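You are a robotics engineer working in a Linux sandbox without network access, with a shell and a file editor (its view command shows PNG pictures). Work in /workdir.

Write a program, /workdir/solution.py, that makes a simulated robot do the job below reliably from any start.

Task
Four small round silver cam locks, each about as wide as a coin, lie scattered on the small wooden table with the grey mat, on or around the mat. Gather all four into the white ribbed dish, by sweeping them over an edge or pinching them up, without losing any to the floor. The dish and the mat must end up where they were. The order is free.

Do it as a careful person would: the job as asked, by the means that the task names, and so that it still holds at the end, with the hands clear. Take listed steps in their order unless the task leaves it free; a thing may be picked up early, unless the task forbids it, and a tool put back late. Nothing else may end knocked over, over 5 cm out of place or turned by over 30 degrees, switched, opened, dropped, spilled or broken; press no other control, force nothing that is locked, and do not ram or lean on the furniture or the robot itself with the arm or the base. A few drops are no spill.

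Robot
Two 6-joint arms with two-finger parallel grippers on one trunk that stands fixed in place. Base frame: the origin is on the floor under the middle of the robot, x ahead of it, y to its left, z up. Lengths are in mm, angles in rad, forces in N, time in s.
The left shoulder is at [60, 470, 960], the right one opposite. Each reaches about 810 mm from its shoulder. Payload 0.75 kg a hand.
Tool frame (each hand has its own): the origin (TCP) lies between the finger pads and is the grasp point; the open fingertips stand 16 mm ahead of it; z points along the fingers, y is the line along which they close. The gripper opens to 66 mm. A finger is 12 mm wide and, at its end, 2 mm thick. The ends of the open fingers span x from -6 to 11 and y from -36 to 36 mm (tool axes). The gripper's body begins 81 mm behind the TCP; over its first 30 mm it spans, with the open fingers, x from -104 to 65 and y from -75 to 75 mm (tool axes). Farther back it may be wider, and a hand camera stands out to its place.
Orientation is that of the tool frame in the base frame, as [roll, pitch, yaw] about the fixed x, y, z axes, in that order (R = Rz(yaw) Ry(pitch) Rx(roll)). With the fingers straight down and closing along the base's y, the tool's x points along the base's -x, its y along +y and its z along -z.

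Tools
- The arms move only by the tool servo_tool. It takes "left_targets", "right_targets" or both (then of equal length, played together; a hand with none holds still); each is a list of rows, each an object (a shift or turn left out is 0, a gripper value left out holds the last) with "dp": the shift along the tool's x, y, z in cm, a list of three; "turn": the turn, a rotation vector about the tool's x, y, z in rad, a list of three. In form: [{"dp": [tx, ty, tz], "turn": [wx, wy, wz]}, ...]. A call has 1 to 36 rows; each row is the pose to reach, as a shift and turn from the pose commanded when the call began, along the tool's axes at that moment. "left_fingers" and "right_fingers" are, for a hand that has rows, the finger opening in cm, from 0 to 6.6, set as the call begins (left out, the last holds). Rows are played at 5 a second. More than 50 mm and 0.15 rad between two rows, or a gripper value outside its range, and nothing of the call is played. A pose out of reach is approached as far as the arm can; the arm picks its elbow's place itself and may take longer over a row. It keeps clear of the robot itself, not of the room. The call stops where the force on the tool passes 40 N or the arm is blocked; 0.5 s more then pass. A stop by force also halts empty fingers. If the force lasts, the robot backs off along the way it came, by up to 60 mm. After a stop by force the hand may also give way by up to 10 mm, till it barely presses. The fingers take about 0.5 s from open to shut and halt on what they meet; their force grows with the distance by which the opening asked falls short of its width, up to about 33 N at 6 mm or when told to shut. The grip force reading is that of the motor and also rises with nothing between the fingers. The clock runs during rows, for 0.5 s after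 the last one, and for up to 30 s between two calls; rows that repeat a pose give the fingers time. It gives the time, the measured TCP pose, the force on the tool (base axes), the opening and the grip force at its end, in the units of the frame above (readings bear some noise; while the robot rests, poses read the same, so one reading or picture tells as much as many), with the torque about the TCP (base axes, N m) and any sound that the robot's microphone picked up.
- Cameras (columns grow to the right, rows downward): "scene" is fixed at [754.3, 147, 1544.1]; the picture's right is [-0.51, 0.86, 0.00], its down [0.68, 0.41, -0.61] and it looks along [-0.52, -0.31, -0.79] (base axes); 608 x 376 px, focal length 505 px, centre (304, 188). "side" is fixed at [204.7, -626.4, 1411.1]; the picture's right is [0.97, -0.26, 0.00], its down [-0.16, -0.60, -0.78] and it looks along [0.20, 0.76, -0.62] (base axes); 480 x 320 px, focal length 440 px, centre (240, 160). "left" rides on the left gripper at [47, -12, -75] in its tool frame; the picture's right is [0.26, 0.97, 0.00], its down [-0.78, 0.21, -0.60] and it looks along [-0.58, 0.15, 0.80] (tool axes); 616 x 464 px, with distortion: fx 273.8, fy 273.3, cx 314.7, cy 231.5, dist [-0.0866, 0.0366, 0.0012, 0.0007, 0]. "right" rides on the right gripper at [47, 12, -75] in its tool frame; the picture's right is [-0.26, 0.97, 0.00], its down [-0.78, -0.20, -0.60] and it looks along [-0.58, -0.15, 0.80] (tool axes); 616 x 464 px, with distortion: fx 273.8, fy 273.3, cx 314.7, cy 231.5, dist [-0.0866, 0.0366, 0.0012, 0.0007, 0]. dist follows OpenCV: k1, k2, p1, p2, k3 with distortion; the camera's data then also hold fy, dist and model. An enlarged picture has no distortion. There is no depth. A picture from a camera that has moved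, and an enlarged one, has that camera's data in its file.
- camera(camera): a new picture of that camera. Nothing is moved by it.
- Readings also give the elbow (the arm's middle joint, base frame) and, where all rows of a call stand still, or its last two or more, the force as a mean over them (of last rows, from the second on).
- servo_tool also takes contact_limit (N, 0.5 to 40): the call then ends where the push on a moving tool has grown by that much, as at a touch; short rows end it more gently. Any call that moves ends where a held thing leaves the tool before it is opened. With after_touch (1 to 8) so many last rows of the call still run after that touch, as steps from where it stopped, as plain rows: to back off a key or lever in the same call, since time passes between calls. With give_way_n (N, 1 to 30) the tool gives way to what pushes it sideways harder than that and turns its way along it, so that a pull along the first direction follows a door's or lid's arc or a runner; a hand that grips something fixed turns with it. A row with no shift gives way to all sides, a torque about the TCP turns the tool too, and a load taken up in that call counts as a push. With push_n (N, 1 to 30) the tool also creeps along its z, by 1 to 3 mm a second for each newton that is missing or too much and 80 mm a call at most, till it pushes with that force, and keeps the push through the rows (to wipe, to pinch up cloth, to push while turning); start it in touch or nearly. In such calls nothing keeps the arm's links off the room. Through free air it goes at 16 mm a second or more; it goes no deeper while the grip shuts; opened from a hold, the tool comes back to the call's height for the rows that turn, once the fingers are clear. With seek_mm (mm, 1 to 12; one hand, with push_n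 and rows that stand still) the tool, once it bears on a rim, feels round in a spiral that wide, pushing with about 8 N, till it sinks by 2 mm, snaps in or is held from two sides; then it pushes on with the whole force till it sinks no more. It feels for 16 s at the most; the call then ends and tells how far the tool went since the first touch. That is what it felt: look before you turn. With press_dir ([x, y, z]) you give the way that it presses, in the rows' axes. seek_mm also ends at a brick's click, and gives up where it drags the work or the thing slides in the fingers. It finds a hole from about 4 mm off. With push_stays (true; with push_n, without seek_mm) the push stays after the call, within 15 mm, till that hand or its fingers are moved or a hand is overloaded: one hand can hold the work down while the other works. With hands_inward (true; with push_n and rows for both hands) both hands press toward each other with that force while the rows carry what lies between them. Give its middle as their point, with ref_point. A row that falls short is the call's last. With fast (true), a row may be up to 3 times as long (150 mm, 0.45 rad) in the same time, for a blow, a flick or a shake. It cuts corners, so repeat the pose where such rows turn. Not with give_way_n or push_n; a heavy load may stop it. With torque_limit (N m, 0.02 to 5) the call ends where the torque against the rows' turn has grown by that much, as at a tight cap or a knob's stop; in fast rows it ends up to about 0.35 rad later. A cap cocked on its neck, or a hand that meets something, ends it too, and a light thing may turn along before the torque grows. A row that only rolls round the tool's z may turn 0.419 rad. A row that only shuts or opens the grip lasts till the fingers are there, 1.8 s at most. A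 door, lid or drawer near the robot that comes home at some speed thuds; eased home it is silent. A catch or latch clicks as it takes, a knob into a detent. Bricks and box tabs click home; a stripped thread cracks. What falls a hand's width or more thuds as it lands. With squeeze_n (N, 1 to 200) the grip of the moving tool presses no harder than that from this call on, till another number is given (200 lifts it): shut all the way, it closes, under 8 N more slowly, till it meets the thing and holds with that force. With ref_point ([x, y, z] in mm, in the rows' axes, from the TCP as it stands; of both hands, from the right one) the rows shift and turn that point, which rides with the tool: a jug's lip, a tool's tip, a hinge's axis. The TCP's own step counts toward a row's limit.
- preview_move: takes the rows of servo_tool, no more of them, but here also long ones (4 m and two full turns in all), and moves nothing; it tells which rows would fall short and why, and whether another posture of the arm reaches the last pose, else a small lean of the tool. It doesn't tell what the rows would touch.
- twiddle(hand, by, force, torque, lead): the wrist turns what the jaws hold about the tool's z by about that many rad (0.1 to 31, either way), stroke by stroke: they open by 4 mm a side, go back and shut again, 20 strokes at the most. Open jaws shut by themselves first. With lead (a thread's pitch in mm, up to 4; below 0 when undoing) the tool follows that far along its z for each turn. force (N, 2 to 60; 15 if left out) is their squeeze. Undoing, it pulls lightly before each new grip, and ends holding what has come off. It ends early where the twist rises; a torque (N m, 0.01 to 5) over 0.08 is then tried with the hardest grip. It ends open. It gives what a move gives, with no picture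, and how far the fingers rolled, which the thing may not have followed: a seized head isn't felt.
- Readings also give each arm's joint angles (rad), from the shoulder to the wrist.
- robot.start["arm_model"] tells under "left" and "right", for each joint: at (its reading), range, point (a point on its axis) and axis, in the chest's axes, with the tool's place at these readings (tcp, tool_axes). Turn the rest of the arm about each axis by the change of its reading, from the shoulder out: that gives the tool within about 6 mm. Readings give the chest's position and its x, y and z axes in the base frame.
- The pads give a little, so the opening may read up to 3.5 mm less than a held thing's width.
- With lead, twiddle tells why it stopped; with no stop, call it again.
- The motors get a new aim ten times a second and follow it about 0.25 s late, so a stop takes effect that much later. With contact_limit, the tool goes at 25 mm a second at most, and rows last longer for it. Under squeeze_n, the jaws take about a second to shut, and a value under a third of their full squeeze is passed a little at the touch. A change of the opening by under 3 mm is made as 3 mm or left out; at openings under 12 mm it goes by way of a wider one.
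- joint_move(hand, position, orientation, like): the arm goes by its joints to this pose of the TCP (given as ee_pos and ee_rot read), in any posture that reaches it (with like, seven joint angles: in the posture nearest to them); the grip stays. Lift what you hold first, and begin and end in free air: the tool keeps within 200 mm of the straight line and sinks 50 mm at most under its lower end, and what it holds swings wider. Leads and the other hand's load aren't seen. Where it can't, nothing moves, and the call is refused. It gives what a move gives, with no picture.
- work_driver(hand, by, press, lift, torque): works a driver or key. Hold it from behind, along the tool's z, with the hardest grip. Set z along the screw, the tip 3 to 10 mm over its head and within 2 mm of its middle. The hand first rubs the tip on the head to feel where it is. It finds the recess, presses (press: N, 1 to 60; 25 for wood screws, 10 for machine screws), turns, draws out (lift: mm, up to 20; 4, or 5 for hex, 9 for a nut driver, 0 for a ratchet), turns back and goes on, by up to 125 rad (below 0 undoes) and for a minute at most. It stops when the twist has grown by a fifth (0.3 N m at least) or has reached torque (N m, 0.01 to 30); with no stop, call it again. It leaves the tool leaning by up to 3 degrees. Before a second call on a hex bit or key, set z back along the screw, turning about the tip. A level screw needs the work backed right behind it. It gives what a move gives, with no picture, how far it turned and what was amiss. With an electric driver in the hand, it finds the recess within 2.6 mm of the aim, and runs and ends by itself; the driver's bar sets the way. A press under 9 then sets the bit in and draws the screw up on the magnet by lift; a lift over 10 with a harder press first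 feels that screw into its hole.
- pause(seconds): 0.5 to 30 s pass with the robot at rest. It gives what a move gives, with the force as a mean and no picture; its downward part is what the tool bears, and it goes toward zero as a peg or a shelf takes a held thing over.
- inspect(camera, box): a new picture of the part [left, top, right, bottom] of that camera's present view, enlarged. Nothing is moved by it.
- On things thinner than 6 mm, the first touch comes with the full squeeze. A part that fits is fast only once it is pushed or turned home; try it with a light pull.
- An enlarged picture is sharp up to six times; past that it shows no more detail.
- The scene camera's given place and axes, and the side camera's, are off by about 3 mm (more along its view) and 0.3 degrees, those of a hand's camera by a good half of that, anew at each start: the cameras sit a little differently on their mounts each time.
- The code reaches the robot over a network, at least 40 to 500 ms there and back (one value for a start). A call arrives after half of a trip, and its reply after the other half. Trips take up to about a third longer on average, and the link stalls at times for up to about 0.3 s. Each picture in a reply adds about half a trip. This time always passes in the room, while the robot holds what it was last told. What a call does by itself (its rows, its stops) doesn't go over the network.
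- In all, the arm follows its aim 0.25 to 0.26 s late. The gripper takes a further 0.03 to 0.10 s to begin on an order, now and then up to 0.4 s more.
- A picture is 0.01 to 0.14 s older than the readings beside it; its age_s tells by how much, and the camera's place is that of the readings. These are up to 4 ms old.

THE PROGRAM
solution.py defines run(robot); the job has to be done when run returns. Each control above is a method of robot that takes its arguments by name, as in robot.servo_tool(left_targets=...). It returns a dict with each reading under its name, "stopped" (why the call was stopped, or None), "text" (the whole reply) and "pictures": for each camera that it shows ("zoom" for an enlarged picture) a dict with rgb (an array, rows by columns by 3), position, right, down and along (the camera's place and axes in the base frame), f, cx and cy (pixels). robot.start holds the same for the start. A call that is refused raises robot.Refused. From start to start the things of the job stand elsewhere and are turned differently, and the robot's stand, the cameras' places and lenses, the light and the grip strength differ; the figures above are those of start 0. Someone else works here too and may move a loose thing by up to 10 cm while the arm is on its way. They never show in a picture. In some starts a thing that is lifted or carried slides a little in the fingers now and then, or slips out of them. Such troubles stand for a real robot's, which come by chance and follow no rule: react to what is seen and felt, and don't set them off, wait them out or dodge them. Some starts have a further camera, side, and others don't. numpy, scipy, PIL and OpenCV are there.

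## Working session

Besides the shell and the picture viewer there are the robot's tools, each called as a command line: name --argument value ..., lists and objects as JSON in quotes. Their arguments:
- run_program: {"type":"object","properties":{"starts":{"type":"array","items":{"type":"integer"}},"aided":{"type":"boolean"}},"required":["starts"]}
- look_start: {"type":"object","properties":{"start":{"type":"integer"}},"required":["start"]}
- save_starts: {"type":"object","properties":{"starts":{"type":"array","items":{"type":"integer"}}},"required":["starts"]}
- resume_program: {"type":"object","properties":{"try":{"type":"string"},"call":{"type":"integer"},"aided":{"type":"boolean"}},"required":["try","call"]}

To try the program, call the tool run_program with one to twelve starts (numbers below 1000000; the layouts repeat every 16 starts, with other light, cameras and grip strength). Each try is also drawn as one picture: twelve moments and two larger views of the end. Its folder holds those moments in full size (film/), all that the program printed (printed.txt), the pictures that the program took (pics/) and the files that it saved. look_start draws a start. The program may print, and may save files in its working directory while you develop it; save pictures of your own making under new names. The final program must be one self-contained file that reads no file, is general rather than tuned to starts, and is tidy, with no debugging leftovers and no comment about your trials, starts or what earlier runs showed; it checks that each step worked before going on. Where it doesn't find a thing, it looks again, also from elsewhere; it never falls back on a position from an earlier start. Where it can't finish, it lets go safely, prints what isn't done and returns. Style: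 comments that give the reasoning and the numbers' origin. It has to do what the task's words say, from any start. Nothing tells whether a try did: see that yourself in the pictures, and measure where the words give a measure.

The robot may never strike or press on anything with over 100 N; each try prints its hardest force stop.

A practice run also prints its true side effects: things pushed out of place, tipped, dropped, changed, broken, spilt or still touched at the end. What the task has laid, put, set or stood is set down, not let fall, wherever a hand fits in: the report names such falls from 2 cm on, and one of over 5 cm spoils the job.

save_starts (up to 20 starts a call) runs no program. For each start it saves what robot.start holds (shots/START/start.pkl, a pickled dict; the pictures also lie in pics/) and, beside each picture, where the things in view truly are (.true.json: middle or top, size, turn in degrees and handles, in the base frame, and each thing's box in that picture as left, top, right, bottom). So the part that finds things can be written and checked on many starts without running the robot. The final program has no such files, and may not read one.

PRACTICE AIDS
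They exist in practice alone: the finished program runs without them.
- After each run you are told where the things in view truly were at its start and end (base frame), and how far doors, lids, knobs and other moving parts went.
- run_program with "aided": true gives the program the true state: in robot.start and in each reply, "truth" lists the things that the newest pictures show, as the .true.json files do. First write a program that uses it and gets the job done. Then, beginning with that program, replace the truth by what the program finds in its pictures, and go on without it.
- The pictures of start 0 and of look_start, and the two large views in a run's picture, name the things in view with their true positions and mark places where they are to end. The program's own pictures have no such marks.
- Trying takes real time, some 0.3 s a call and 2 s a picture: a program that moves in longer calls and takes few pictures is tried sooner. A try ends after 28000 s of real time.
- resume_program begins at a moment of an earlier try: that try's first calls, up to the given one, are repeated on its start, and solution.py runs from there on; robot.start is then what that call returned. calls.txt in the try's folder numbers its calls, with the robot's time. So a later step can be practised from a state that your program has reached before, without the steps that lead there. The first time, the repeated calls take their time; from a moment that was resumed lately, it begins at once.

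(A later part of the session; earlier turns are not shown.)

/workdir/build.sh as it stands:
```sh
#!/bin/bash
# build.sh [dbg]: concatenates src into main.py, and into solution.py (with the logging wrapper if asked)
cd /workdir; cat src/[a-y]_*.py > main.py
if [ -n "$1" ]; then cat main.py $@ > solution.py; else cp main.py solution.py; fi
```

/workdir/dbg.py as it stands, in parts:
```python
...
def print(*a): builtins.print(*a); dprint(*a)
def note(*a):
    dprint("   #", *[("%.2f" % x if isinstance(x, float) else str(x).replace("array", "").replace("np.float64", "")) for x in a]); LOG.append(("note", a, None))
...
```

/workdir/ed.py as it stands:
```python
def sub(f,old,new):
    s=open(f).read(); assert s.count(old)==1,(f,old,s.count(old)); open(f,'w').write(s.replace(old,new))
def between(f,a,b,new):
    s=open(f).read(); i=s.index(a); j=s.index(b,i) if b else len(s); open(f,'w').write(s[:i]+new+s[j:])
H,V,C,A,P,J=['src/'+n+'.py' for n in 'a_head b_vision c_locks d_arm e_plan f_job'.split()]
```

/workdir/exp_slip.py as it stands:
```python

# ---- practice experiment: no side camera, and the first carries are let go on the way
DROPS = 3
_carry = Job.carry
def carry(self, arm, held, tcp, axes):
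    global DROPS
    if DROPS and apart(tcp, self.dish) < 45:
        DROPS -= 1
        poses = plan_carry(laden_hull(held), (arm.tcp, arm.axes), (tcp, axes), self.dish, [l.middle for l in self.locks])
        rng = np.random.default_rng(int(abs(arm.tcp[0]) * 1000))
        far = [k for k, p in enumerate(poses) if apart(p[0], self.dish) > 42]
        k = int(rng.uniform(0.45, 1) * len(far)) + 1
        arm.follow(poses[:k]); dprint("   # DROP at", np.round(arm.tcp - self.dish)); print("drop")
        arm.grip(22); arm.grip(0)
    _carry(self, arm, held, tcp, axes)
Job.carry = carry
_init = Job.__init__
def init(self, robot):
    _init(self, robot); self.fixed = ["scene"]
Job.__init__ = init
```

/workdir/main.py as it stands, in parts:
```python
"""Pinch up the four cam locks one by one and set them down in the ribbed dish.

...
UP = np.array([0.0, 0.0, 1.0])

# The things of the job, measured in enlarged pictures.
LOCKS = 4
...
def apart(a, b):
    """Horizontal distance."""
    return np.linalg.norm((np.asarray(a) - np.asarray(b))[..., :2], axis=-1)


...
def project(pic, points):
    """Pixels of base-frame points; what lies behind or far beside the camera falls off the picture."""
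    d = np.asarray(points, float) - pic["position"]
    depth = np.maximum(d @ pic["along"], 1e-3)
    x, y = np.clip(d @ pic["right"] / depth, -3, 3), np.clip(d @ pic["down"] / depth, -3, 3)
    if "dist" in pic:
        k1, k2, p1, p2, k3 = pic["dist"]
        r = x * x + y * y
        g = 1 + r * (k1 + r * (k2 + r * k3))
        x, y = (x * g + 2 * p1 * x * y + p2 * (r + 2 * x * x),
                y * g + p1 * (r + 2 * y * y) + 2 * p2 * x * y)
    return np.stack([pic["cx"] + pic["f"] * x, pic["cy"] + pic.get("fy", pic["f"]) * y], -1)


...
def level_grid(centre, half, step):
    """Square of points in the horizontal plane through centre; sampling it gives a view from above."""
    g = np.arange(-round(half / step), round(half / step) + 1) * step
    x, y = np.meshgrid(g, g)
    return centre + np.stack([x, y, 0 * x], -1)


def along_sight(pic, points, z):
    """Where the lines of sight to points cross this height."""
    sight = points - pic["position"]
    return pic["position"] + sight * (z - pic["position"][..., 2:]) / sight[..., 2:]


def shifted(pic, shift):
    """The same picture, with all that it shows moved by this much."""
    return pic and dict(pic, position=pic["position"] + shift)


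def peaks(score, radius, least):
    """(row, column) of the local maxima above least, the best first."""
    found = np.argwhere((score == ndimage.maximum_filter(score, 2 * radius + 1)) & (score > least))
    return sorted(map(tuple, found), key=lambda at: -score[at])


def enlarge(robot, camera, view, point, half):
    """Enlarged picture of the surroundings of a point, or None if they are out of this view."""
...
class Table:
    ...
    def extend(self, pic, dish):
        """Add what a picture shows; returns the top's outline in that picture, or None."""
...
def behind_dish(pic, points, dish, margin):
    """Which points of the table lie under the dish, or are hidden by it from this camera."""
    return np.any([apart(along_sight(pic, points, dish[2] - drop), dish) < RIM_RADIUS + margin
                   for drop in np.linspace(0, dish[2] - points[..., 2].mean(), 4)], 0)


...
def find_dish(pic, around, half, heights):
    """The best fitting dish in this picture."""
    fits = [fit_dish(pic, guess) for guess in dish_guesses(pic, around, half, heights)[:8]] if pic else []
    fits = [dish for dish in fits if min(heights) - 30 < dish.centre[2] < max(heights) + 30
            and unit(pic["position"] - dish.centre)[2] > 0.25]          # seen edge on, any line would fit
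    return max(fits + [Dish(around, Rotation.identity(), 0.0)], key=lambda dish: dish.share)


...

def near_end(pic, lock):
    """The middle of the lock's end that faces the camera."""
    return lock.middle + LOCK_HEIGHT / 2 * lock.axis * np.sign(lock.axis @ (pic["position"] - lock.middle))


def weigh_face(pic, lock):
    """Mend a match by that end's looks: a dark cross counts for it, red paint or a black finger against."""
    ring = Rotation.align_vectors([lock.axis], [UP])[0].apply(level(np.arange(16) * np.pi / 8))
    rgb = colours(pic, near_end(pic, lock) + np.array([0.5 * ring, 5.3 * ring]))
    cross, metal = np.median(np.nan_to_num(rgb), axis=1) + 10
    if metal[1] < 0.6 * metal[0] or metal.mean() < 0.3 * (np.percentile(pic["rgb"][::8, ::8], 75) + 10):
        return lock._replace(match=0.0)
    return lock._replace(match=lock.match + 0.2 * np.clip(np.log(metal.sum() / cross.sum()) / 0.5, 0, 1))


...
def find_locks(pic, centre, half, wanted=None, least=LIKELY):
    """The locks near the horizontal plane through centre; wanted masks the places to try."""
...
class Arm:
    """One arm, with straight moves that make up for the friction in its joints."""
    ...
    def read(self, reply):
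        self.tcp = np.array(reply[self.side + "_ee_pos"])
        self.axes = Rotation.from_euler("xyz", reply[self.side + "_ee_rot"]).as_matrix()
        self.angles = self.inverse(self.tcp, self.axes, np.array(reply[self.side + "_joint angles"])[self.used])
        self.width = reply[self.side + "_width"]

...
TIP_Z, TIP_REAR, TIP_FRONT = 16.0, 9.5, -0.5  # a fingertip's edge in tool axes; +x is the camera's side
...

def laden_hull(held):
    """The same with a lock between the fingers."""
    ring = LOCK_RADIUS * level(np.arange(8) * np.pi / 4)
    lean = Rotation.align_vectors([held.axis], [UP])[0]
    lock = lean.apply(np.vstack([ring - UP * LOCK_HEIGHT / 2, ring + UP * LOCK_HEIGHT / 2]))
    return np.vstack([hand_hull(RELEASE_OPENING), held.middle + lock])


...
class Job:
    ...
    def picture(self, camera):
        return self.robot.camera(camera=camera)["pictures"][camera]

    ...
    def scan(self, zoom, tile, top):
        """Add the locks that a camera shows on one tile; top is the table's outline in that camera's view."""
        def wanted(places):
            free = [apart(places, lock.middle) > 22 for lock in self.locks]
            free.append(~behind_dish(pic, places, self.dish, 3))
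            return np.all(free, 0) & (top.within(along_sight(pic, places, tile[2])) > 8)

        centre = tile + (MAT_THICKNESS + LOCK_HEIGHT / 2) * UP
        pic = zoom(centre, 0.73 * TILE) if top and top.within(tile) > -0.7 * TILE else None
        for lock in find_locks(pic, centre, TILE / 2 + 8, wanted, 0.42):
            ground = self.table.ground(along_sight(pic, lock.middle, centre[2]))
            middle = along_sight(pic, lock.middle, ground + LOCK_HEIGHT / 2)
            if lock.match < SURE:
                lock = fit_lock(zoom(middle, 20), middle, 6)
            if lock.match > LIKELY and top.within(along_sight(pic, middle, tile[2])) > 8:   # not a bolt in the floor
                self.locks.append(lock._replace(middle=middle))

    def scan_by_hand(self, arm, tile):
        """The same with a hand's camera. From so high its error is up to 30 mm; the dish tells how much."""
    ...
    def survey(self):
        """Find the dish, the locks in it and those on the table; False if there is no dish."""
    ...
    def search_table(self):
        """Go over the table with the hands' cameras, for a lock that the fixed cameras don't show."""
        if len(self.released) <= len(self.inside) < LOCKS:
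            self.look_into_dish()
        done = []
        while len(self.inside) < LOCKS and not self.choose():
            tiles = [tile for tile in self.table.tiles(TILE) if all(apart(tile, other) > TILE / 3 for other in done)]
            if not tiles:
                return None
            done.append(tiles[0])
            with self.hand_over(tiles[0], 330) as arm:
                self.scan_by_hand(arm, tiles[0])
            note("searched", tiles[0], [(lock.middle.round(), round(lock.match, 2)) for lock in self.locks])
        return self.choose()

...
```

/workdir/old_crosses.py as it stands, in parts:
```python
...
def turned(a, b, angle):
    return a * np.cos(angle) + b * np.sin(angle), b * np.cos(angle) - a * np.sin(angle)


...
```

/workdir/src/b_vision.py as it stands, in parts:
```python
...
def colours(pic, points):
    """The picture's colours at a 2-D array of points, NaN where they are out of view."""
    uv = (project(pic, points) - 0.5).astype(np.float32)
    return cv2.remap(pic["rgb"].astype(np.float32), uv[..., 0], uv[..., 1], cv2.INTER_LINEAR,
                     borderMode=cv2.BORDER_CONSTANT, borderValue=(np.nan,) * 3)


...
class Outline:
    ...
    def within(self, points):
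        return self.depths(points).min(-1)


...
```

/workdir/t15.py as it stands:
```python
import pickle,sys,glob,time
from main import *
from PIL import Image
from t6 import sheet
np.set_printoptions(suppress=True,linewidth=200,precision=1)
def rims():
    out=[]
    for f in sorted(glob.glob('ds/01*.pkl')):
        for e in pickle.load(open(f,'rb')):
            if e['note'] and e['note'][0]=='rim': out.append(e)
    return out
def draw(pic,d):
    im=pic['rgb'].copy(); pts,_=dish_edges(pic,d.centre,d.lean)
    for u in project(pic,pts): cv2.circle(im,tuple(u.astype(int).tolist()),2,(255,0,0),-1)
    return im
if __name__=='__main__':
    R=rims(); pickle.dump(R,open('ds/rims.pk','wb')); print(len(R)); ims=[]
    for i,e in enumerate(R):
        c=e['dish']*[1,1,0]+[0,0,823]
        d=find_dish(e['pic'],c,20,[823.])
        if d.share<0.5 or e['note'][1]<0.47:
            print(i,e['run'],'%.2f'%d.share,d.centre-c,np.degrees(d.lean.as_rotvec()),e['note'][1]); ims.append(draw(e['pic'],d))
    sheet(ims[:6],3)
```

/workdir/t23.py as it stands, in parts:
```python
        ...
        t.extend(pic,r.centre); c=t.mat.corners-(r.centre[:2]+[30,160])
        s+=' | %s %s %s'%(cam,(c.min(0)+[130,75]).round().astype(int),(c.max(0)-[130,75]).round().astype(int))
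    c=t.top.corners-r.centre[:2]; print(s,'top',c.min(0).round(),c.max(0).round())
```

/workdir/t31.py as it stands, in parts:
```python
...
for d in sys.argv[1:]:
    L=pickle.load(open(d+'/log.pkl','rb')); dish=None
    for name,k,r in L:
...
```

```bash
cd /workdir; cat > e2.py <<'EOF'
from ed import *
between(V,'def shifted(','def peaks(','''def turned(pic, turn):
    """The same picture, with its camera's axes turned."""
    return pic and dict(pic, **{key: turn.apply(pic[key]) for key in ("right", "down", "along")})


''')
between(J,'    def scan_by_hand(','    def survey(','''    def scan_by_hand(self, arm, tile):
        """The same with a hand's camera. From so high its lean is worth 30 mm; the dish's place tells it."""
        view, turn = self.picture(arm.side), Rotation.identity()
        dish = find_dish(view, self.dish, 45, [self.dish[2]])
        if dish.share > 0.4:
            turn = Rotation.align_vectors([self.dish - view["position"]], [dish.centre - view["position"]])[0]
        note("hand error", dish.share, np.degrees(turn.as_rotvec()))
        view = turned(view, turn)
        self.scan(lambda point, half: turned(enlarge(self.robot, arm.side, view, point, half), turn),
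                  tile, self.table.extend(view, self.dish))

''')
EOF
python3 e2.py; ./build.sh dbg.py; cat > t32.py <<'EOF'
# replay the hand searches of logged runs with the dish-based alignment; sheet of the finds that are no locks
import pickle,sys,numpy as np,cv2
exec(open('main.py').read())
np.set_printoptions(suppress=True,precision=1,linewidth=200)
tiles=[]
for d in sys.argv[1:]:
    L=pickle.load(open(d+'/log.pkl','rb')); dish=None; view=None; truth={}
    for i,(name,k,r) in enumerate(L):
        if name=='note' and k[0]=='dish' and k[1]>.55 and dish is None: dish=k[2]
        if name=='camera' and k['camera'] in('left','right'):
            view=r['pictures'][k['camera']]; T=[np.array(o['centre']) for o in r.get('truth',[]) if o['name']=='cam lock']
            TD=[np.array(o['centre']) for o in r.get('truth',[]) if 'dish' in o['name']]
            zooms=[]
            for n2,k2,r2 in L[i+1:]:
                if n2=='inspect': zooms.append(r2['pictures']['zoom'])
                if n2=='note' and k2[0]=='searched': tile=k2[1]; break
            if not zooms: continue
            f=find_dish(view,dish,45,[dish[2]]); turn=Rotation.identity()
            if f.share>.4: turn=Rotation.align_vectors([dish-view['position']],[f.centre-view['position']])[0]
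            pic=turned(zooms[0],turn); centre=tile+14*UP
            out=[]
            for lock in find_locks(pic,centre,98,lambda p:~behind_dish(pic,p,dish,3),0.42):
                m=along_sight(pic,lock.middle,centre[2]-4)
                e=min([(apart(m,t),m-t) for t in T] or [(999,0)],key=lambda a:a[0])
                out.append((m.round(),'%.2f'%lock.match,round(e[0])))
                if e[0]>25:
                    u=project(pic,lock.middle).astype(int); im=cv2.copyMakeBorder(pic['rgb'],60,60,60,60,0)[u[1]:u[1]+120,u[0]:u[0]+120].copy()
                    if im.shape[:2]==(120,120):
                        im=cv2.resize(im,(240,240)); cv2.putText(im,'%s %.2f'%(d[-3:],lock.match),(3,14),0,.5,(255,255,0),1); tiles.append(im)
            print(d[-3:],k['camera'],'%.2f'%f.share,out)
while len(tiles)%5: tiles.append(np.zeros((240,240,3),np.uint8))
cv2.imwrite('v/m.png',np.vstack([np.hstack(tiles[i:i+5]) for i in range(0,len(tiles),5)])[...,::-1])
EOF
python3 t32.py runs/013_start21{2,3,4,5,6,8} | sed 's/array//g'
```

```text
212 right 0.46 [(([ 333., -143.,  783.]), '1.05', 169), (([ 371., -191.,  783.]), '0.42', 120), (([ 513., -132.,  783.]), '0.48', 2), (([ 347., -200.,  783.]), '0.46', 144)]
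212 right 0.72 [(([ 513., -132.,  783.]), '0.64', 2), (([ 510., -144.,  783.]), '0.53', 13)]
212 right 0.93 [(([ 343., -360.,  783.]), '0.43', 216), (([ 314., -361.,  783.]), '0.44', 238), (([ 325., -276.,  783.]), '0.68', 182), (([ 337., -383.,  783.]), '0.49', 238)]
212 left 0.50 [(([364., 159., 783.]), '0.46', 328), (([367., 174., 783.]), '0.46', 340), (([347., 152., 783.]), '0.49', 330), (([409.,  40., 783.]), '0.42', 202), (([348.,  22., 783.]), '0.92', 227), (([325., 178., 783.]), '0.52', 364)]
212 right 0.96 [(([ 488., -349.,  783.]), '0.42', 147)]
212 left 0.58 [(([530., 149., 783.]), '0.46', 282), (([527., 162., 783.]), '0.46', 295)]
212 right 1.00 [(([ 514., -132.,  783.]), '0.61', 1), (([ 412., -253.,  783.]), '0.43', 94), (([ 423., -249.,  783.]), '0.56', 83), (([ 402., -258.,  783.]), '0.50', 105)]
212 right 0.57 [(([ 510., -132.,  783.]), '0.59', 5), (([ 472., -114.,  783.]), '0.43', 46), (([ 417., -135.,  783.]), '0.58', 98)]
212 right 0.31 [(([ 295., -196.,  783.]), '0.92', 196), (([ 298., -267.,  783.]), '0.43', 204), (([ 386., -104.,  783.]), '0.44', 132)]
212 right 0.47 [(([392.,  33., 783.]), '0.43', 206), (([308., -92., 783.]), '0.44', 211), (([ 327., -132.,  783.]), '0.49', 178)]
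212 right 0.85 [(([ 559., -241.,  783.]), '0.45', 76), (([ 548., -240.,  783.]), '0.55', 68)]
212 right 0.00 [(([ 563., -117.,  783.]), '0.42', 50), (([ 547., -122.,  783.]), '0.46', 34)]
212 right 0.84 [(([ 429., -375.,  783.]), '0.43', 183), (([ 406., -370.,  783.]), '0.48', 188)]
212 left 0.85 [(([432., 180., 783.]), '0.46', 323), (([404., 190., 783.]), '0.45', 341), (([417., 184., 783.]), '0.43', 331)]
212 right 0.86 [(([ 307., -380.,  783.]), '0.47', 256), (([ 283., -379.,  783.]), '0.44', 273)]
212 left 0.00 [(([318.,  51., 783.]), '0.47', 269), (([401.,  39., 783.]), '0.45', 205), (([299., 210., 783.]), '0.45', 404)]
212 right 0.97 [(([ 551., -372.,  783.]), '0.47', 181), (([ 688., -370.,  783.]), '0.50', 259)]
212 left 0.20 [(([643., 180., 783.]), '0.52', 338), (([552., 181., 783.]), '0.46', 315), (([693., 168., 783.]), '0.54', 349), (([532., 184., 783.]), '0.46', 316), (([572., 185., 783.]), '0.47', 322), (([539., 203., 783.]), '0.43', 335)]
213 left 0.57 [(([456., 116., 790.]), '0.47', 154), (([595.,  21., 790.]), '0.54', 14)]
213 left 0.82 [(([605.,  22., 790.]), '0.84', 6), (([616., 137., 790.]), '0.43', 109)]
213 left 0.57 [(([605.,  20., 790.]), '0.61', 9), (([448., 147., 790.]), '0.46', 184), (([408., 163., 790.]), '0.50', 220), (([420., 141., 790.]), '0.45', 195), (([438., 150., 790.]), '0.44', 192)]
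213 left 0.70 [(([605.,  22., 790.]), '0.79', 6)]
213 left 0.56 [(([605.,  20., 790.]), '0.57', 9), (([446., 154., 790.]), '0.47', 192), (([420., 146., 790.]), '0.50', 199)]
213 left 0.72 [(([605.,  22., 790.]), '0.79', 6), (([783.,  27., 790.]), '0.43', 175)]
213 right 0.79 [(([ 448., -182.,  790.]), '0.43', 192), (([ 400., -202.,  790.]), '0.60', 235), (([ 424., -188.,  790.]), '0.47', 210)]
213 right 0.92 [(([ 617., -169.,  790.]), '0.43', 142), (([ 669., -199.,  790.]), '0.50', 191)]
213 left 0.47 [(([449.,  82., 790.]), '0.46', 132), (([413., 100., 790.]), '0.54', 170), (([464.,  77., 790.]), '0.52', 118), (([432.,  87., 790.]), '0.50', 147)]
213 left 0.84 [(([605.,  20., 790.]), '0.81', 8), (([616.,  72., 790.]), '0.48', 45)]
213 left 0.76 [(([394., 170., 790.]), '0.80', 234), (([427., 215., 790.]), '0.46', 255), (([408., 218., 790.]), '0.45', 266)]
213 left 0.48 [(([611., 204., 790.]), '0.46', 176), (([783., 138., 790.]), '0.57', 206), (([719., 211., 790.]), '0.47', 214)]
213 left 0.72 [(([421., 340., 790.]), '0.46', 363), (([477., 216., 790.]), '0.46', 230)]
213 left 0.00 [(([594., 337., 790.]), '0.51', 310)]
214 right 0.86 [(([ 495., -177.,  782.]), '0.62', 178), (([ 471., -178.,  782.]), '0.46', 191)]
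214 right 0.65 [(([ 508., -174.,  782.]), '0.56', 169)]
214 right 0.62 []
214 right 0.99 [(([ 449., -190.,  782.]), '0.46', 73)]
215 right 0.33 [(([ 503., -114.,  790.]), '1.02', 15), (([449., -66., 790.]), '0.49', 65), (([ 400., -135.,  790.]), '0.55', 110), (([389., -94., 790.]), '0.51', 115), (([ 386., -138.,  790.]), '0.60', 125)]
215 right 0.57 [(([505., -98., 790.]), '0.87', 1), (([ 374., -175.,  790.]), '0.86', 151), (([ 402., -195.,  790.]), '0.58', 140), (([ 500., -110.,  790.]), '0.52', 12), (([ 378., -199.,  790.]), '0.55', 160), (([ 364., -206.,  790.]), '0.43', 177)]
215 right 0.93 [(([ 503., -218.,  790.]), '0.45', 78), (([ 548., -176.,  790.]), '0.68', 25), (([ 512., -207.,  790.]), '0.45', 64), (([ 515., -169.,  790.]), '0.56', 34)]
215 left 0.59 [(([610.,  88., 790.]), '0.44', 215), (([ 558., -103.,  790.]), '0.44', 31), (([709.,  83., 790.]), '0.49', 264), (([589.,  90., 790.]), '0.44', 207), (([570.,  88., 790.]), '0.43', 198), (([597., 100., 790.]), '0.49', 220), (([558.,  94., 790.]), '0.62', 200)]
215 right 0.64 [(([505., -97., 790.]), '0.93', 2), (([ 381., -168.,  790.]), '1.00', 140), (([ 393., -176.,  790.]), '0.60', 135), (([ 498., -110.,  790.]), '0.50', 12), (([ 390., -223.,  790.]), '0.44', 169), (([ 411., -186.,  790.]), '0.50', 128), (([ 377., -196.,  790.]), '0.42', 160)]
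215 left 0.70 [(([444., 114., 790.]), '0.49', 221), (([371.,  16., 790.]), '0.93', 176), (([510., -90., 790.]), '0.89', 11), (([408., 110., 790.]), '0.56', 230), (([457., -35., 790.]), '0.47', 80), (([379., 125., 790.]), '0.69', 256), (([431., 113., 790.]), '0.44', 225)]
215 right 0.99 [(([ 485., -180.,  790.]), '0.53', 66), (([ 473., -181.,  790.]), '0.42', 77)]
215 right 1.00 [(([ 486., -181.,  790.]), '0.55', 66)]
215 left 0.79 [(([467.,  97., 790.]), '0.47', 200), (([511., -90., 790.]), '0.88', 12), (([510., 104., 790.]), '0.45', 203), (([529., 104., 790.]), '0.47', 205), (([466., 109., 790.]), '0.50', 211)]
215 right 0.99 [(([ 477., -195.,  790.]), '0.42', 81), (([ 484., -183.,  790.]), '0.50', 68)]
215 left 0.80 [(([530., 104., 790.]), '0.47', 205), (([511., -90., 790.]), '0.89', 11), (([507., 103., 790.]), '0.45', 202), (([472., 117., 790.]), '0.61', 218)]
215 right 0.99 [(([503., -96., 790.]), '0.54', 3), (([ 478., -178.,  790.]), '0.49', 72)]
215 left 0.82 [(([468.,  97., 790.]), '0.48', 199), (([510., -90., 790.]), '0.88', 11), (([504., 104., 790.]), '0.46', 203), (([529., 105., 790.]), '0.50', 205), (([471., 118., 790.]), '0.63', 219)]
215 right 0.99 [(([ 474., -192.,  790.]), '0.43', 82), (([ 476., -177.,  790.]), '0.60', 73), (([ 494., -106.,  790.]), '0.44', 12)]
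215 left 0.81 [(([511., -90., 790.]), '0.86', 12), (([467.,  96., 790.]), '0.48', 198), (([505., 104., 790.]), '0.50', 203), (([527., 104., 790.]), '0.45', 205), (([469., 119., 790.]), '0.63', 220)]
215 right 0.99 [(([ 486., -177.,  790.]), '0.56', 64)]
215 left 0.82 [(([467., 107., 790.]), '0.54', 210), (([508., 104., 790.]), '0.44', 203), (([527., 105., 790.]), '0.46', 205), (([476., 114., 790.]), '0.52', 215), (([511., -90., 790.]), '0.94', 11)]
218 right 0.64 [(([490., -75., 787.]), '0.44', 2), (([ 381., -151.,  787.]), '0.55', 114)]
218 right 0.57 [(([ 383., -141.,  787.]), '0.53', 111)]
218 right 0.62 [(([ 349., -113.,  787.]), '0.74', 147), (([ 401., -137.,  787.]), '0.44', 93), (([490., -75., 787.]), '0.46', 2), (([ 385., -141.,  787.]), '0.45', 109)]
218 right 0.57 [(([ 548., -122.,  787.]), '0.44', 27), (([ 563., -135.,  787.]), '0.52', 44), (([732., -14., 787.]), '0.44', 237)]
218 left 0.59 [(([397., 110., 787.]), '0.43', 208), (([364., 130., 787.]), '0.49', 242)]
218 left 0.47 []
218 left 0.57 [(([400., 108., 787.]), '0.45', 205), (([362., 128., 787.]), '0.45', 241)]
218 left 0.38 []
218 left 0.55 [(([399., 110., 787.]), '0.44', 208)]
218 left 0.41 []
218 right 0.60 [(([ 353., -151.,  787.]), '0.79', 141), (([ 368., -204.,  787.]), '0.42', 142), (([490., -75., 787.]), '0.62', 2), (([ 348., -216.,  787.]), '0.42', 165)]
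```

View /workdir/v/m.png

```text
read_image /workdir/v/m.png failed: ret.returncode=1, ret.stderr=b'convert: the picture is 1200x7440 pixels; each side may be at most 4096\n'
```

```bash
cd /workdir; sed -i 's/if e\[0\]>25:/if e[0]>25 and lock.match>.53:/; s/(240,240)/(170,170)/; s/(240,240,3)/(170,170,3)/; s/%5/%7/; s/i+5\]/i+7]/; s/len(tiles),5)/len(tiles),7)/' t32.py; python3 t32.py runs/013_start21{2,3,4,5,6,8} >/dev/null
```

```text
(no output)
```

View /workdir/v/m.png

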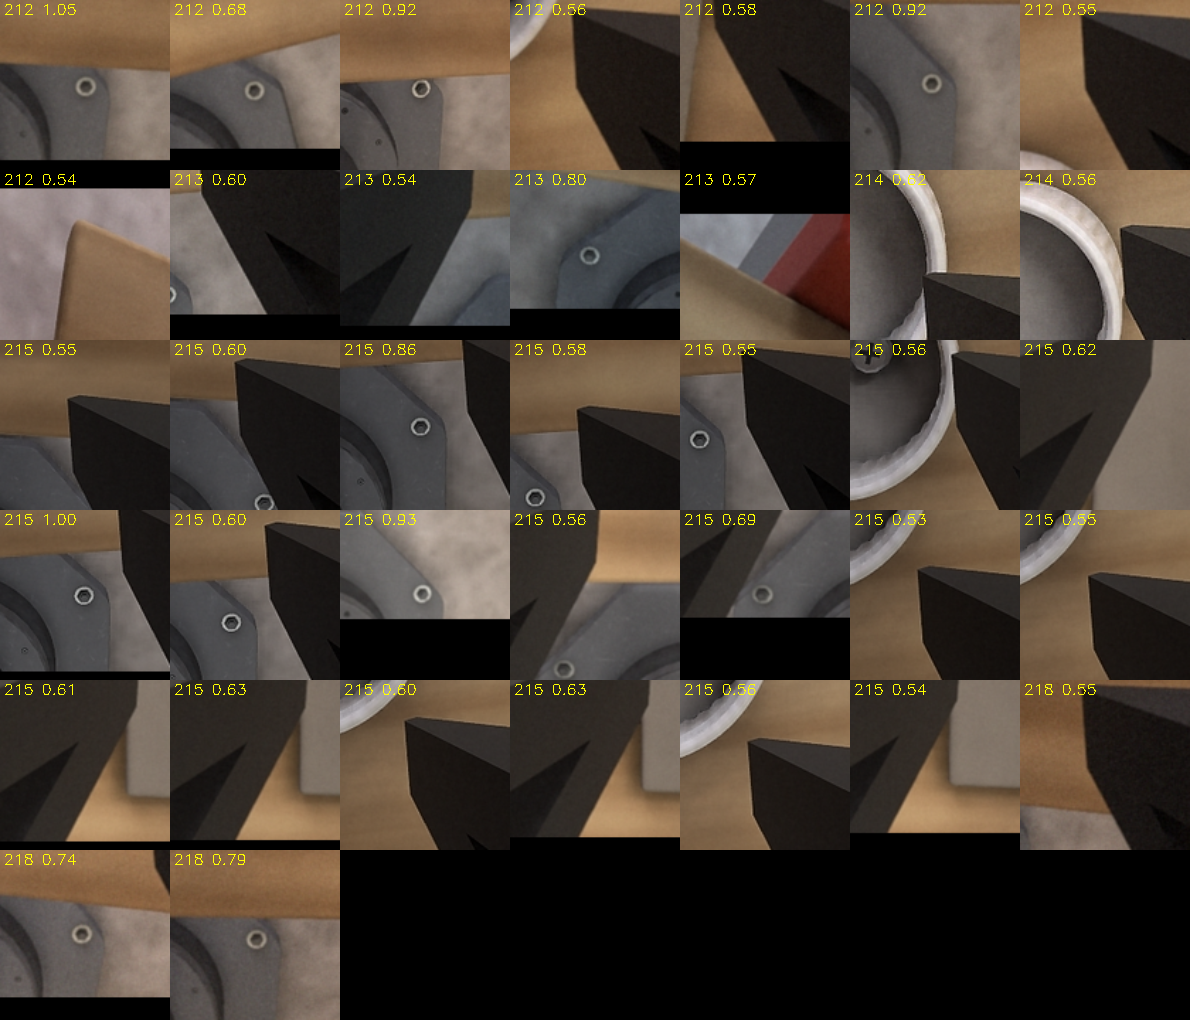

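```bash
cd /workdir; cat > e3.py <<'EOF'
from ed import *
sub(C,'''def near_end(pic, lock):''','''def is_black(pic, rgb):
    """As dark as the fingers, which have a fifth of the table's brightness."""
    return rgb.mean(-1) < 0.3 * (np.percentile(pic["rgb"][::8, ::8], 75) + 10)


def near_end(pic, lock):''')
sub(C,'''metal.mean() < 0.3 * (np.percentile(pic["rgb"][::8, ::8], 75) + 10):''','''is_black(pic, metal):''')
sub(J,'''            free = [apart(places, lock.middle) > 22 for lock in self.locks]
            free.append(~behind_dish(pic, places, self.dish, 3))
            return np.all(free, 0) & (top.within(along_sight(pic, places, tile[2])) > 8)
''','''            finger = ndimage.minimum_filter(is_black(pic, colours(pic, places)), 21)    # wider than a lock's cross
            taken = [apart(places, lock.middle) < 22 for lock in self.locks]
            taken += [ndimage.maximum_filter(finger, 71), behind_dish(pic, places, self.dish, 3)]
            return ~np.any(taken, 0) & (top.within(along_sight(pic, places, tile[2])) > 8)
''')
EOF
python3 e3.py; ./build.sh dbg.py; sed -i 's/lambda p:~behind_dish(pic,p,dish,3)/lambda p:~behind_dish(pic,p,dish,3)\&~ndimage.maximum_filter(ndimage.minimum_filter(is_black(pic,colours(pic,p)),21),71)/' t32.py;  python3 t32.py runs/013_start21{2,3,4,5,6,8} | sed 's/array//g' | grep -oE "'[0-9.]+', [0-9]{1,2}\)" | awk -F"'" '{gsub(/[ ,)]/,"",$3); if ($3+0<16) printf "%s/%s ", $2,$3}'
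```

```text
0.48/2 0.64/2 0.53/13 0.61/1 0.59/5 0.54/14 0.84/6 0.61/9 0.79/6 0.57/9 0.79/6 0.81/8 1.02/15 0.87/1 0.52/12 0.93/2 0.50/12 0.89/11 0.88/12 0.89/11 0.54/3 0.88/11 0.44/12 0.86/12 0.94/11 0.44/2 0.46/2 0.62/2 
```

View /workdir/v/m.png

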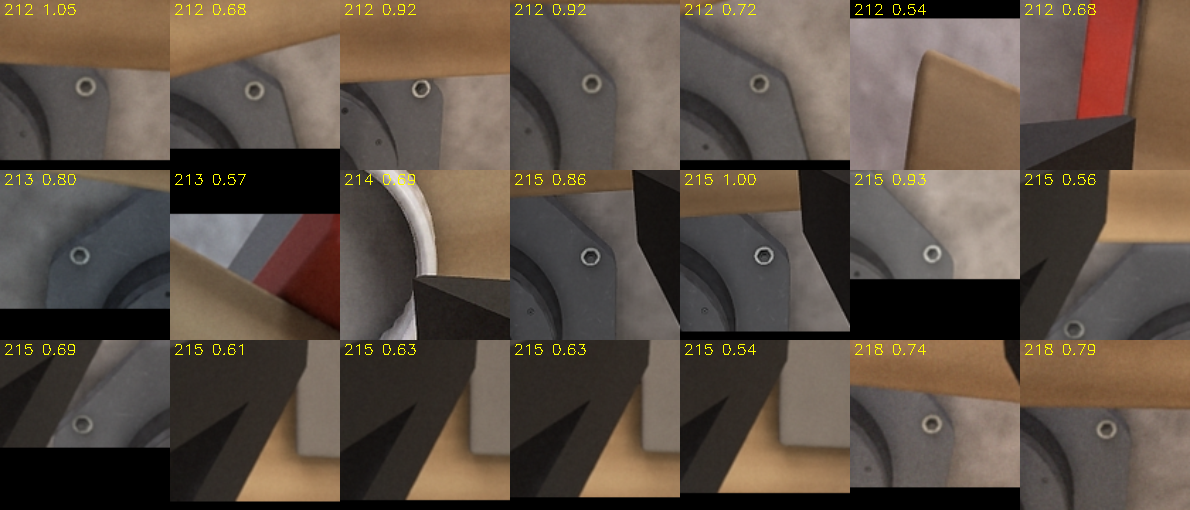

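```bash
cd /workdir; cat t29.py | head -40; cat > t33.py <<'EOF'
# darkest 10 mm window near true locks in scan pictures, as a share of the picture's brightness
import pickle,sys,numpy as np,cv2
exec(open('main.py').read())
vals=[]
for d in sys.argv[1:]:
    L=pickle.load(open(d+'/log.pkl','rb'))
    for name,k,r in L:
        if name=='inspect' and 'truth' in r:
            pic=r['pictures']['zoom']; D=[np.array(o['centre']) for o in r['truth'] if 'dish' in o['name']]
            for o in r['truth']:
                c=np.array(o['centre'],float)
                if o['name']!='cam lock' or k['camera'] not in('scene','side') or (D and apart(c,D[0])<45): continue
                b=colours(pic,level_grid(c,24,.5)).mean(-1)/(np.percentile(pic['rgb'][::8,::8],75)+10)
                if np.isfinite(b).all(): vals.append((round(float(ndimage.maximum_filter(b,21).min()),2),d[-3:],k['camera']))
vals.sort(); print(len(vals),vals[:12])
EOF
python3 t33.py runs/012_start2* runs/013_start2*
```

```text
from t15 import *
import main
class Rb:
    start=pickle.load(open('shots/0/start.pkl','rb'))
main.note=lambda *a:0
part=int(sys.argv[1]); st=dict(n=0,miss=0,false=0,hn=0,hfalse=0,hmiss=0)
for f in sorted(glob.glob('ds/01[12]*.pkl'))[part::2]:
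    for e in pickle.load(open(f,'rb')):
        if not e['note']: continue
        pic=e['pic']
        if e['note'][0]=='inside' and e['dish'] is not None:
            j=Job(Rb); j.dish=e['dish']*[1,1,0]+[0,0,824]; j.count_inside(lambda *a:pic)
            T=[t-j.dish for t,_ in e['locks'] if apart(t,j.dish)<40]
            fp=[p for p in j.inside if all(apart(p,t)>8 for t in T)]; st['n']+=len(T); st['miss']+=len(T)-len(j.inside)+len(fp); st['false']+=len(fp)
            if fp or (e['cam']!='scene' and len(j.inside)<len(T)): print('inside',e['run'],e['i'],e['cam'],'false',fp,len(j.inside),len(T))
        if e['note'][0]=='lock' and e['cam'] in ('left','right') and pic['position'][2]>905 and e['note'][1]>.7:
            p=e['note'][2]; S=find_locks(pic,p,35); st['hn']+=1
            fp=[(l.middle-p,round(l.match,2),l.axis) for l in S if all(apart(l.middle,t)>22 for t,_ in e['locks'])]
            st['hmiss']+=not any(apart(l.middle,p)<4 for l in S)
            if fp: st['hfalse']+=1; print('hover',e['run'],e['i'],fp)
print(st)
1562 [(0.2, '210', 'scene'), (0.2, '213', 'scene'), (0.2, '216', 'scene'), (0.21, '202', 'scene'), (0.21, '207', 'scene'), (0.21, '210', 'scene'), (0.21, '213', 'scene'), (0.22, '202', 'scene'), (0.22, '202', 'scene'), (0.22, '202', 'scene'), (0.22, '213', 'scene'), (0.23, '210', 'scene')]
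```

```bash
cd /workdir; cat > t33.py <<'EOF'
import pickle,sys,numpy as np,cv2
exec(open('main.py').read())
vals=[]
for d in sys.argv[1:]:
    L=pickle.load(open(d+'/log.pkl','rb')); seen=set()
    for name,k,r in L:
        if name=='inspect' and 'truth' in r:
            pic=r['pictures']['zoom']; D=[np.array(o['centre']) for o in r['truth'] if 'dish' in o['name']]
            for o in r['truth']:
                c=np.array(o['centre'],float)
                if o['name']!='cam lock' or k['camera'] not in('scene','side') or (D and apart(c,D[0])<45): continue
                b=colours(pic,level_grid(c,24,.5)).mean(-1)/(np.percentile(pic['rgb'][::8,::8],75)+10)
                key=(k['camera'],*(c//10))
                if np.isfinite(b).all() and key not in seen:
                    seen.add(key)
                    im=cv2.resize(np.nan_to_num(colours(pic,level_grid(c,42,.5))).astype(np.uint8),(170,170))
                    vals.append((round(float(ndimage.maximum_filter(b,21).min()),2),d[-3:],k['camera'],im))
vals.sort(key=lambda v:v[0]); print(len(vals),[v[0] for v in vals[:60]])
tiles=[]
for v in vals[:28]:
    im=v[3].copy(); cv2.putText(im,'%s %s %s'%v[:3],(3,14),0,.5,(255,255,0),1); tiles.append(im)
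cv2.imwrite('v/m.png',np.vstack([np.hstack(tiles[i:i+7]) for i in range(0,len(tiles),7)])[...,::-1])
EOF
python3 t33.py runs/012_start2* runs/013_start2*
```

```text
173 [0.25, 0.25, 0.25, 0.27, 0.29, 0.29, 0.29, 0.29, 0.3, 0.3, 0.31, 0.31, 0.31, 0.32, 0.33, 0.33, 0.34, 0.34, 0.34, 0.35, 0.36, 0.37, 0.37, 0.37, 0.38, 0.38, 0.38, 0.38, 0.39, 0.4, 0.4, 0.41, 0.42, 0.42, 0.42, 0.42, 0.43, 0.43, 0.44, 0.44, 0.44, 0.44, 0.44, 0.45, 0.45, 0.46, 0.46, 0.47, 0.47, 0.47, 0.47, 0.47, 0.48, 0.48, 0.48, 0.48, 0.48, 0.49, 0.49, 0.49]
```

View /workdir/v/m.png

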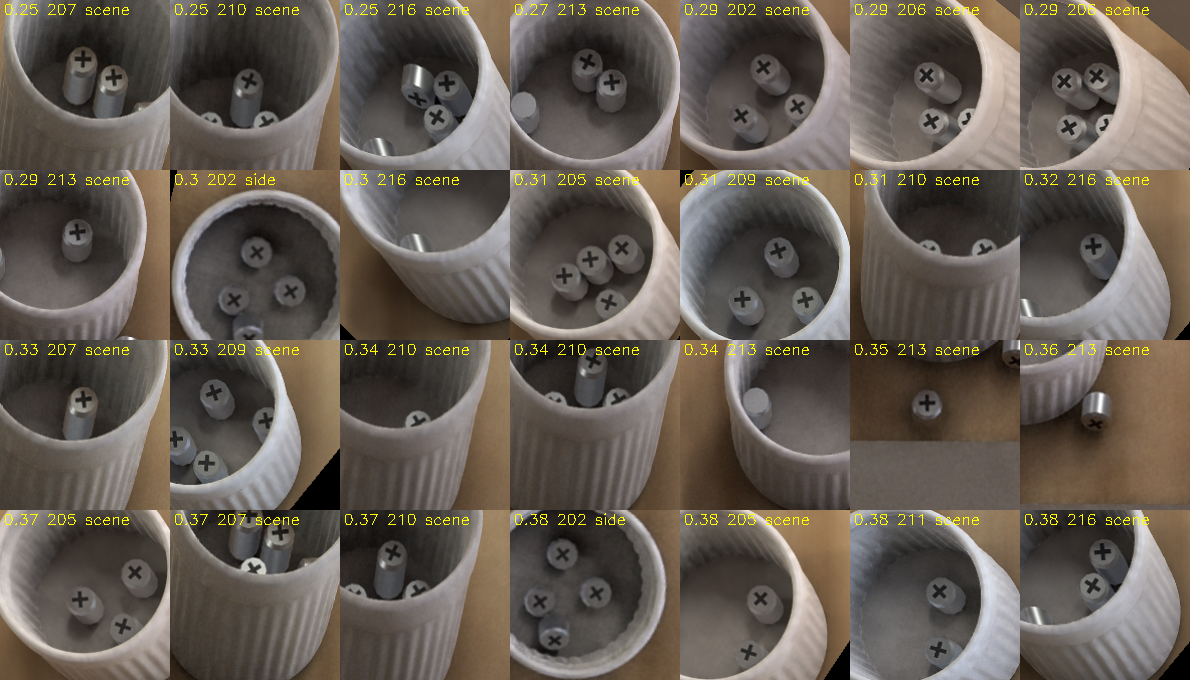

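```bash
cd /workdir; cat > e4.py <<'EOF'
from ed import *
between(C,'def is_black(','def near_end(','')
sub(C,'''is_black(pic, metal):''','''metal.mean() < 0.3 * (np.percentile(pic["rgb"][::8, ::8], 75) + 10):''')
between(J,'''            finger = ndimage.minimum_filter''','''
        centre = tile +''','''            free = [apart(places, lock.middle) > 22 for lock in self.locks]
            free.append(~behind_dish(pic, places, self.dish, 3))
            return np.all(free, 0) & (top.within(along_sight(pic, places, tile[2])) > 8)
''')
sub(J,'''        view = turned(view, turn)
        self.scan(lambda point, half: turned(enlarge(self.robot, arm.side, view, point, half), turn),
                  tile, self.table.extend(view, self.dish))
''','''        view, known = turned(view, turn), len(self.locks)
        self.scan(lambda point, half: turned(enlarge(self.robot, arm.side, view, point, half), turn),
                  tile, self.table.extend(view, self.dish))
        self.locks[known:] = [lock for lock in self.locks[known:]
                              if not meets_finger(arm, turn.inv().apply(lock.middle - view["position"]))]
''')
sub(P,'''def laden_hull(''','''def meets_finger(arm, sight):
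    """Whether a line of sight of the hand's camera meets or grazes an open finger, whose corners look like a lock."""
    x, y, _ = along_sight(arm.mount, arm.mount["position"] + sight @ arm.axes, TIP_Z)
    return x < TIP_REAR + 4 and abs(y) > arm.width / 2 - 4


def laden_hull(''')
EOF
python3 e4.py; ./build.sh dbg.py
python3 - <<'EOF'
import re
s=open('t32.py').read()
s=s.replace("&~ndimage.maximum_filter(ndimage.minimum_filter(is_black(pic,colours(pic,p)),21),71)","")
s=s.replace("            view=r['pictures']","            arm=Arm(type('R',(),{'start':L[0][2]}),k['camera']); arm.read([e[2] for e in L[:i] if e[2] and 'left_ee_pos' in e[2]][-1])\n            view=r['pictures']")
s=s.replace("                m=along_sight(","                if meets_finger(arm,turn.inv().apply(lock.middle-pic['position'])): continue\n                m=along_sight(")
open('t32.py','w').write(s)
EOF
python3 t32.py runs/013_start21{2,3,4,5,6,8} | sed 's/array//g' | grep -oE "'[0-9.]+', [0-9]{1,2}\)" | awk -F"'" '{gsub(/[ ,)]/,"",$3); if ($3+0<16) printf "%s/%s ", $2,$3}'
```

```text
0.48/2 0.64/2 0.53/13 0.61/1 0.59/5 0.54/14 0.84/6 0.61/9 0.79/6 0.57/9 0.79/6 0.81/8 1.02/15 0.87/1 0.52/12 0.93/2 0.50/12 0.89/11 0.88/12 0.89/11 0.54/3 0.88/11 0.44/12 0.86/12 0.94/11 0.44/2 0.46/2 0.62/2 
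```

View /workdir/v/m.png

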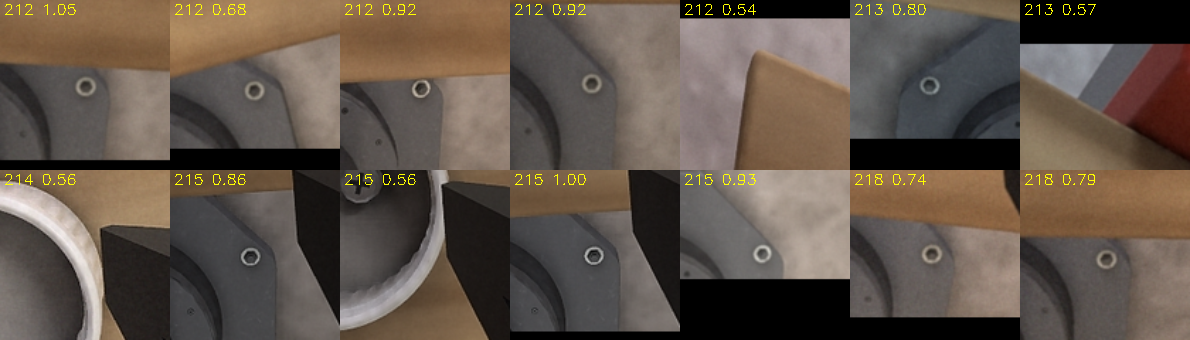

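```bash
cd /workdir; sed -i 's/return x < TIP_REAR + 4 and abs(y) > arm.width \/ 2 - 4/return x < TIP_REAR + 4 and abs(y) > arm.width \/ 2 - 6/' src/e_plan.py; sed -i 's/^DROPS = 3/DROPS = 2/' exp_slip.py; ./build.sh dbg.py exp_slip.py; python3 -c "import ast;ast.parse(open('solution.py').read())"
```

```text
(no output)
```

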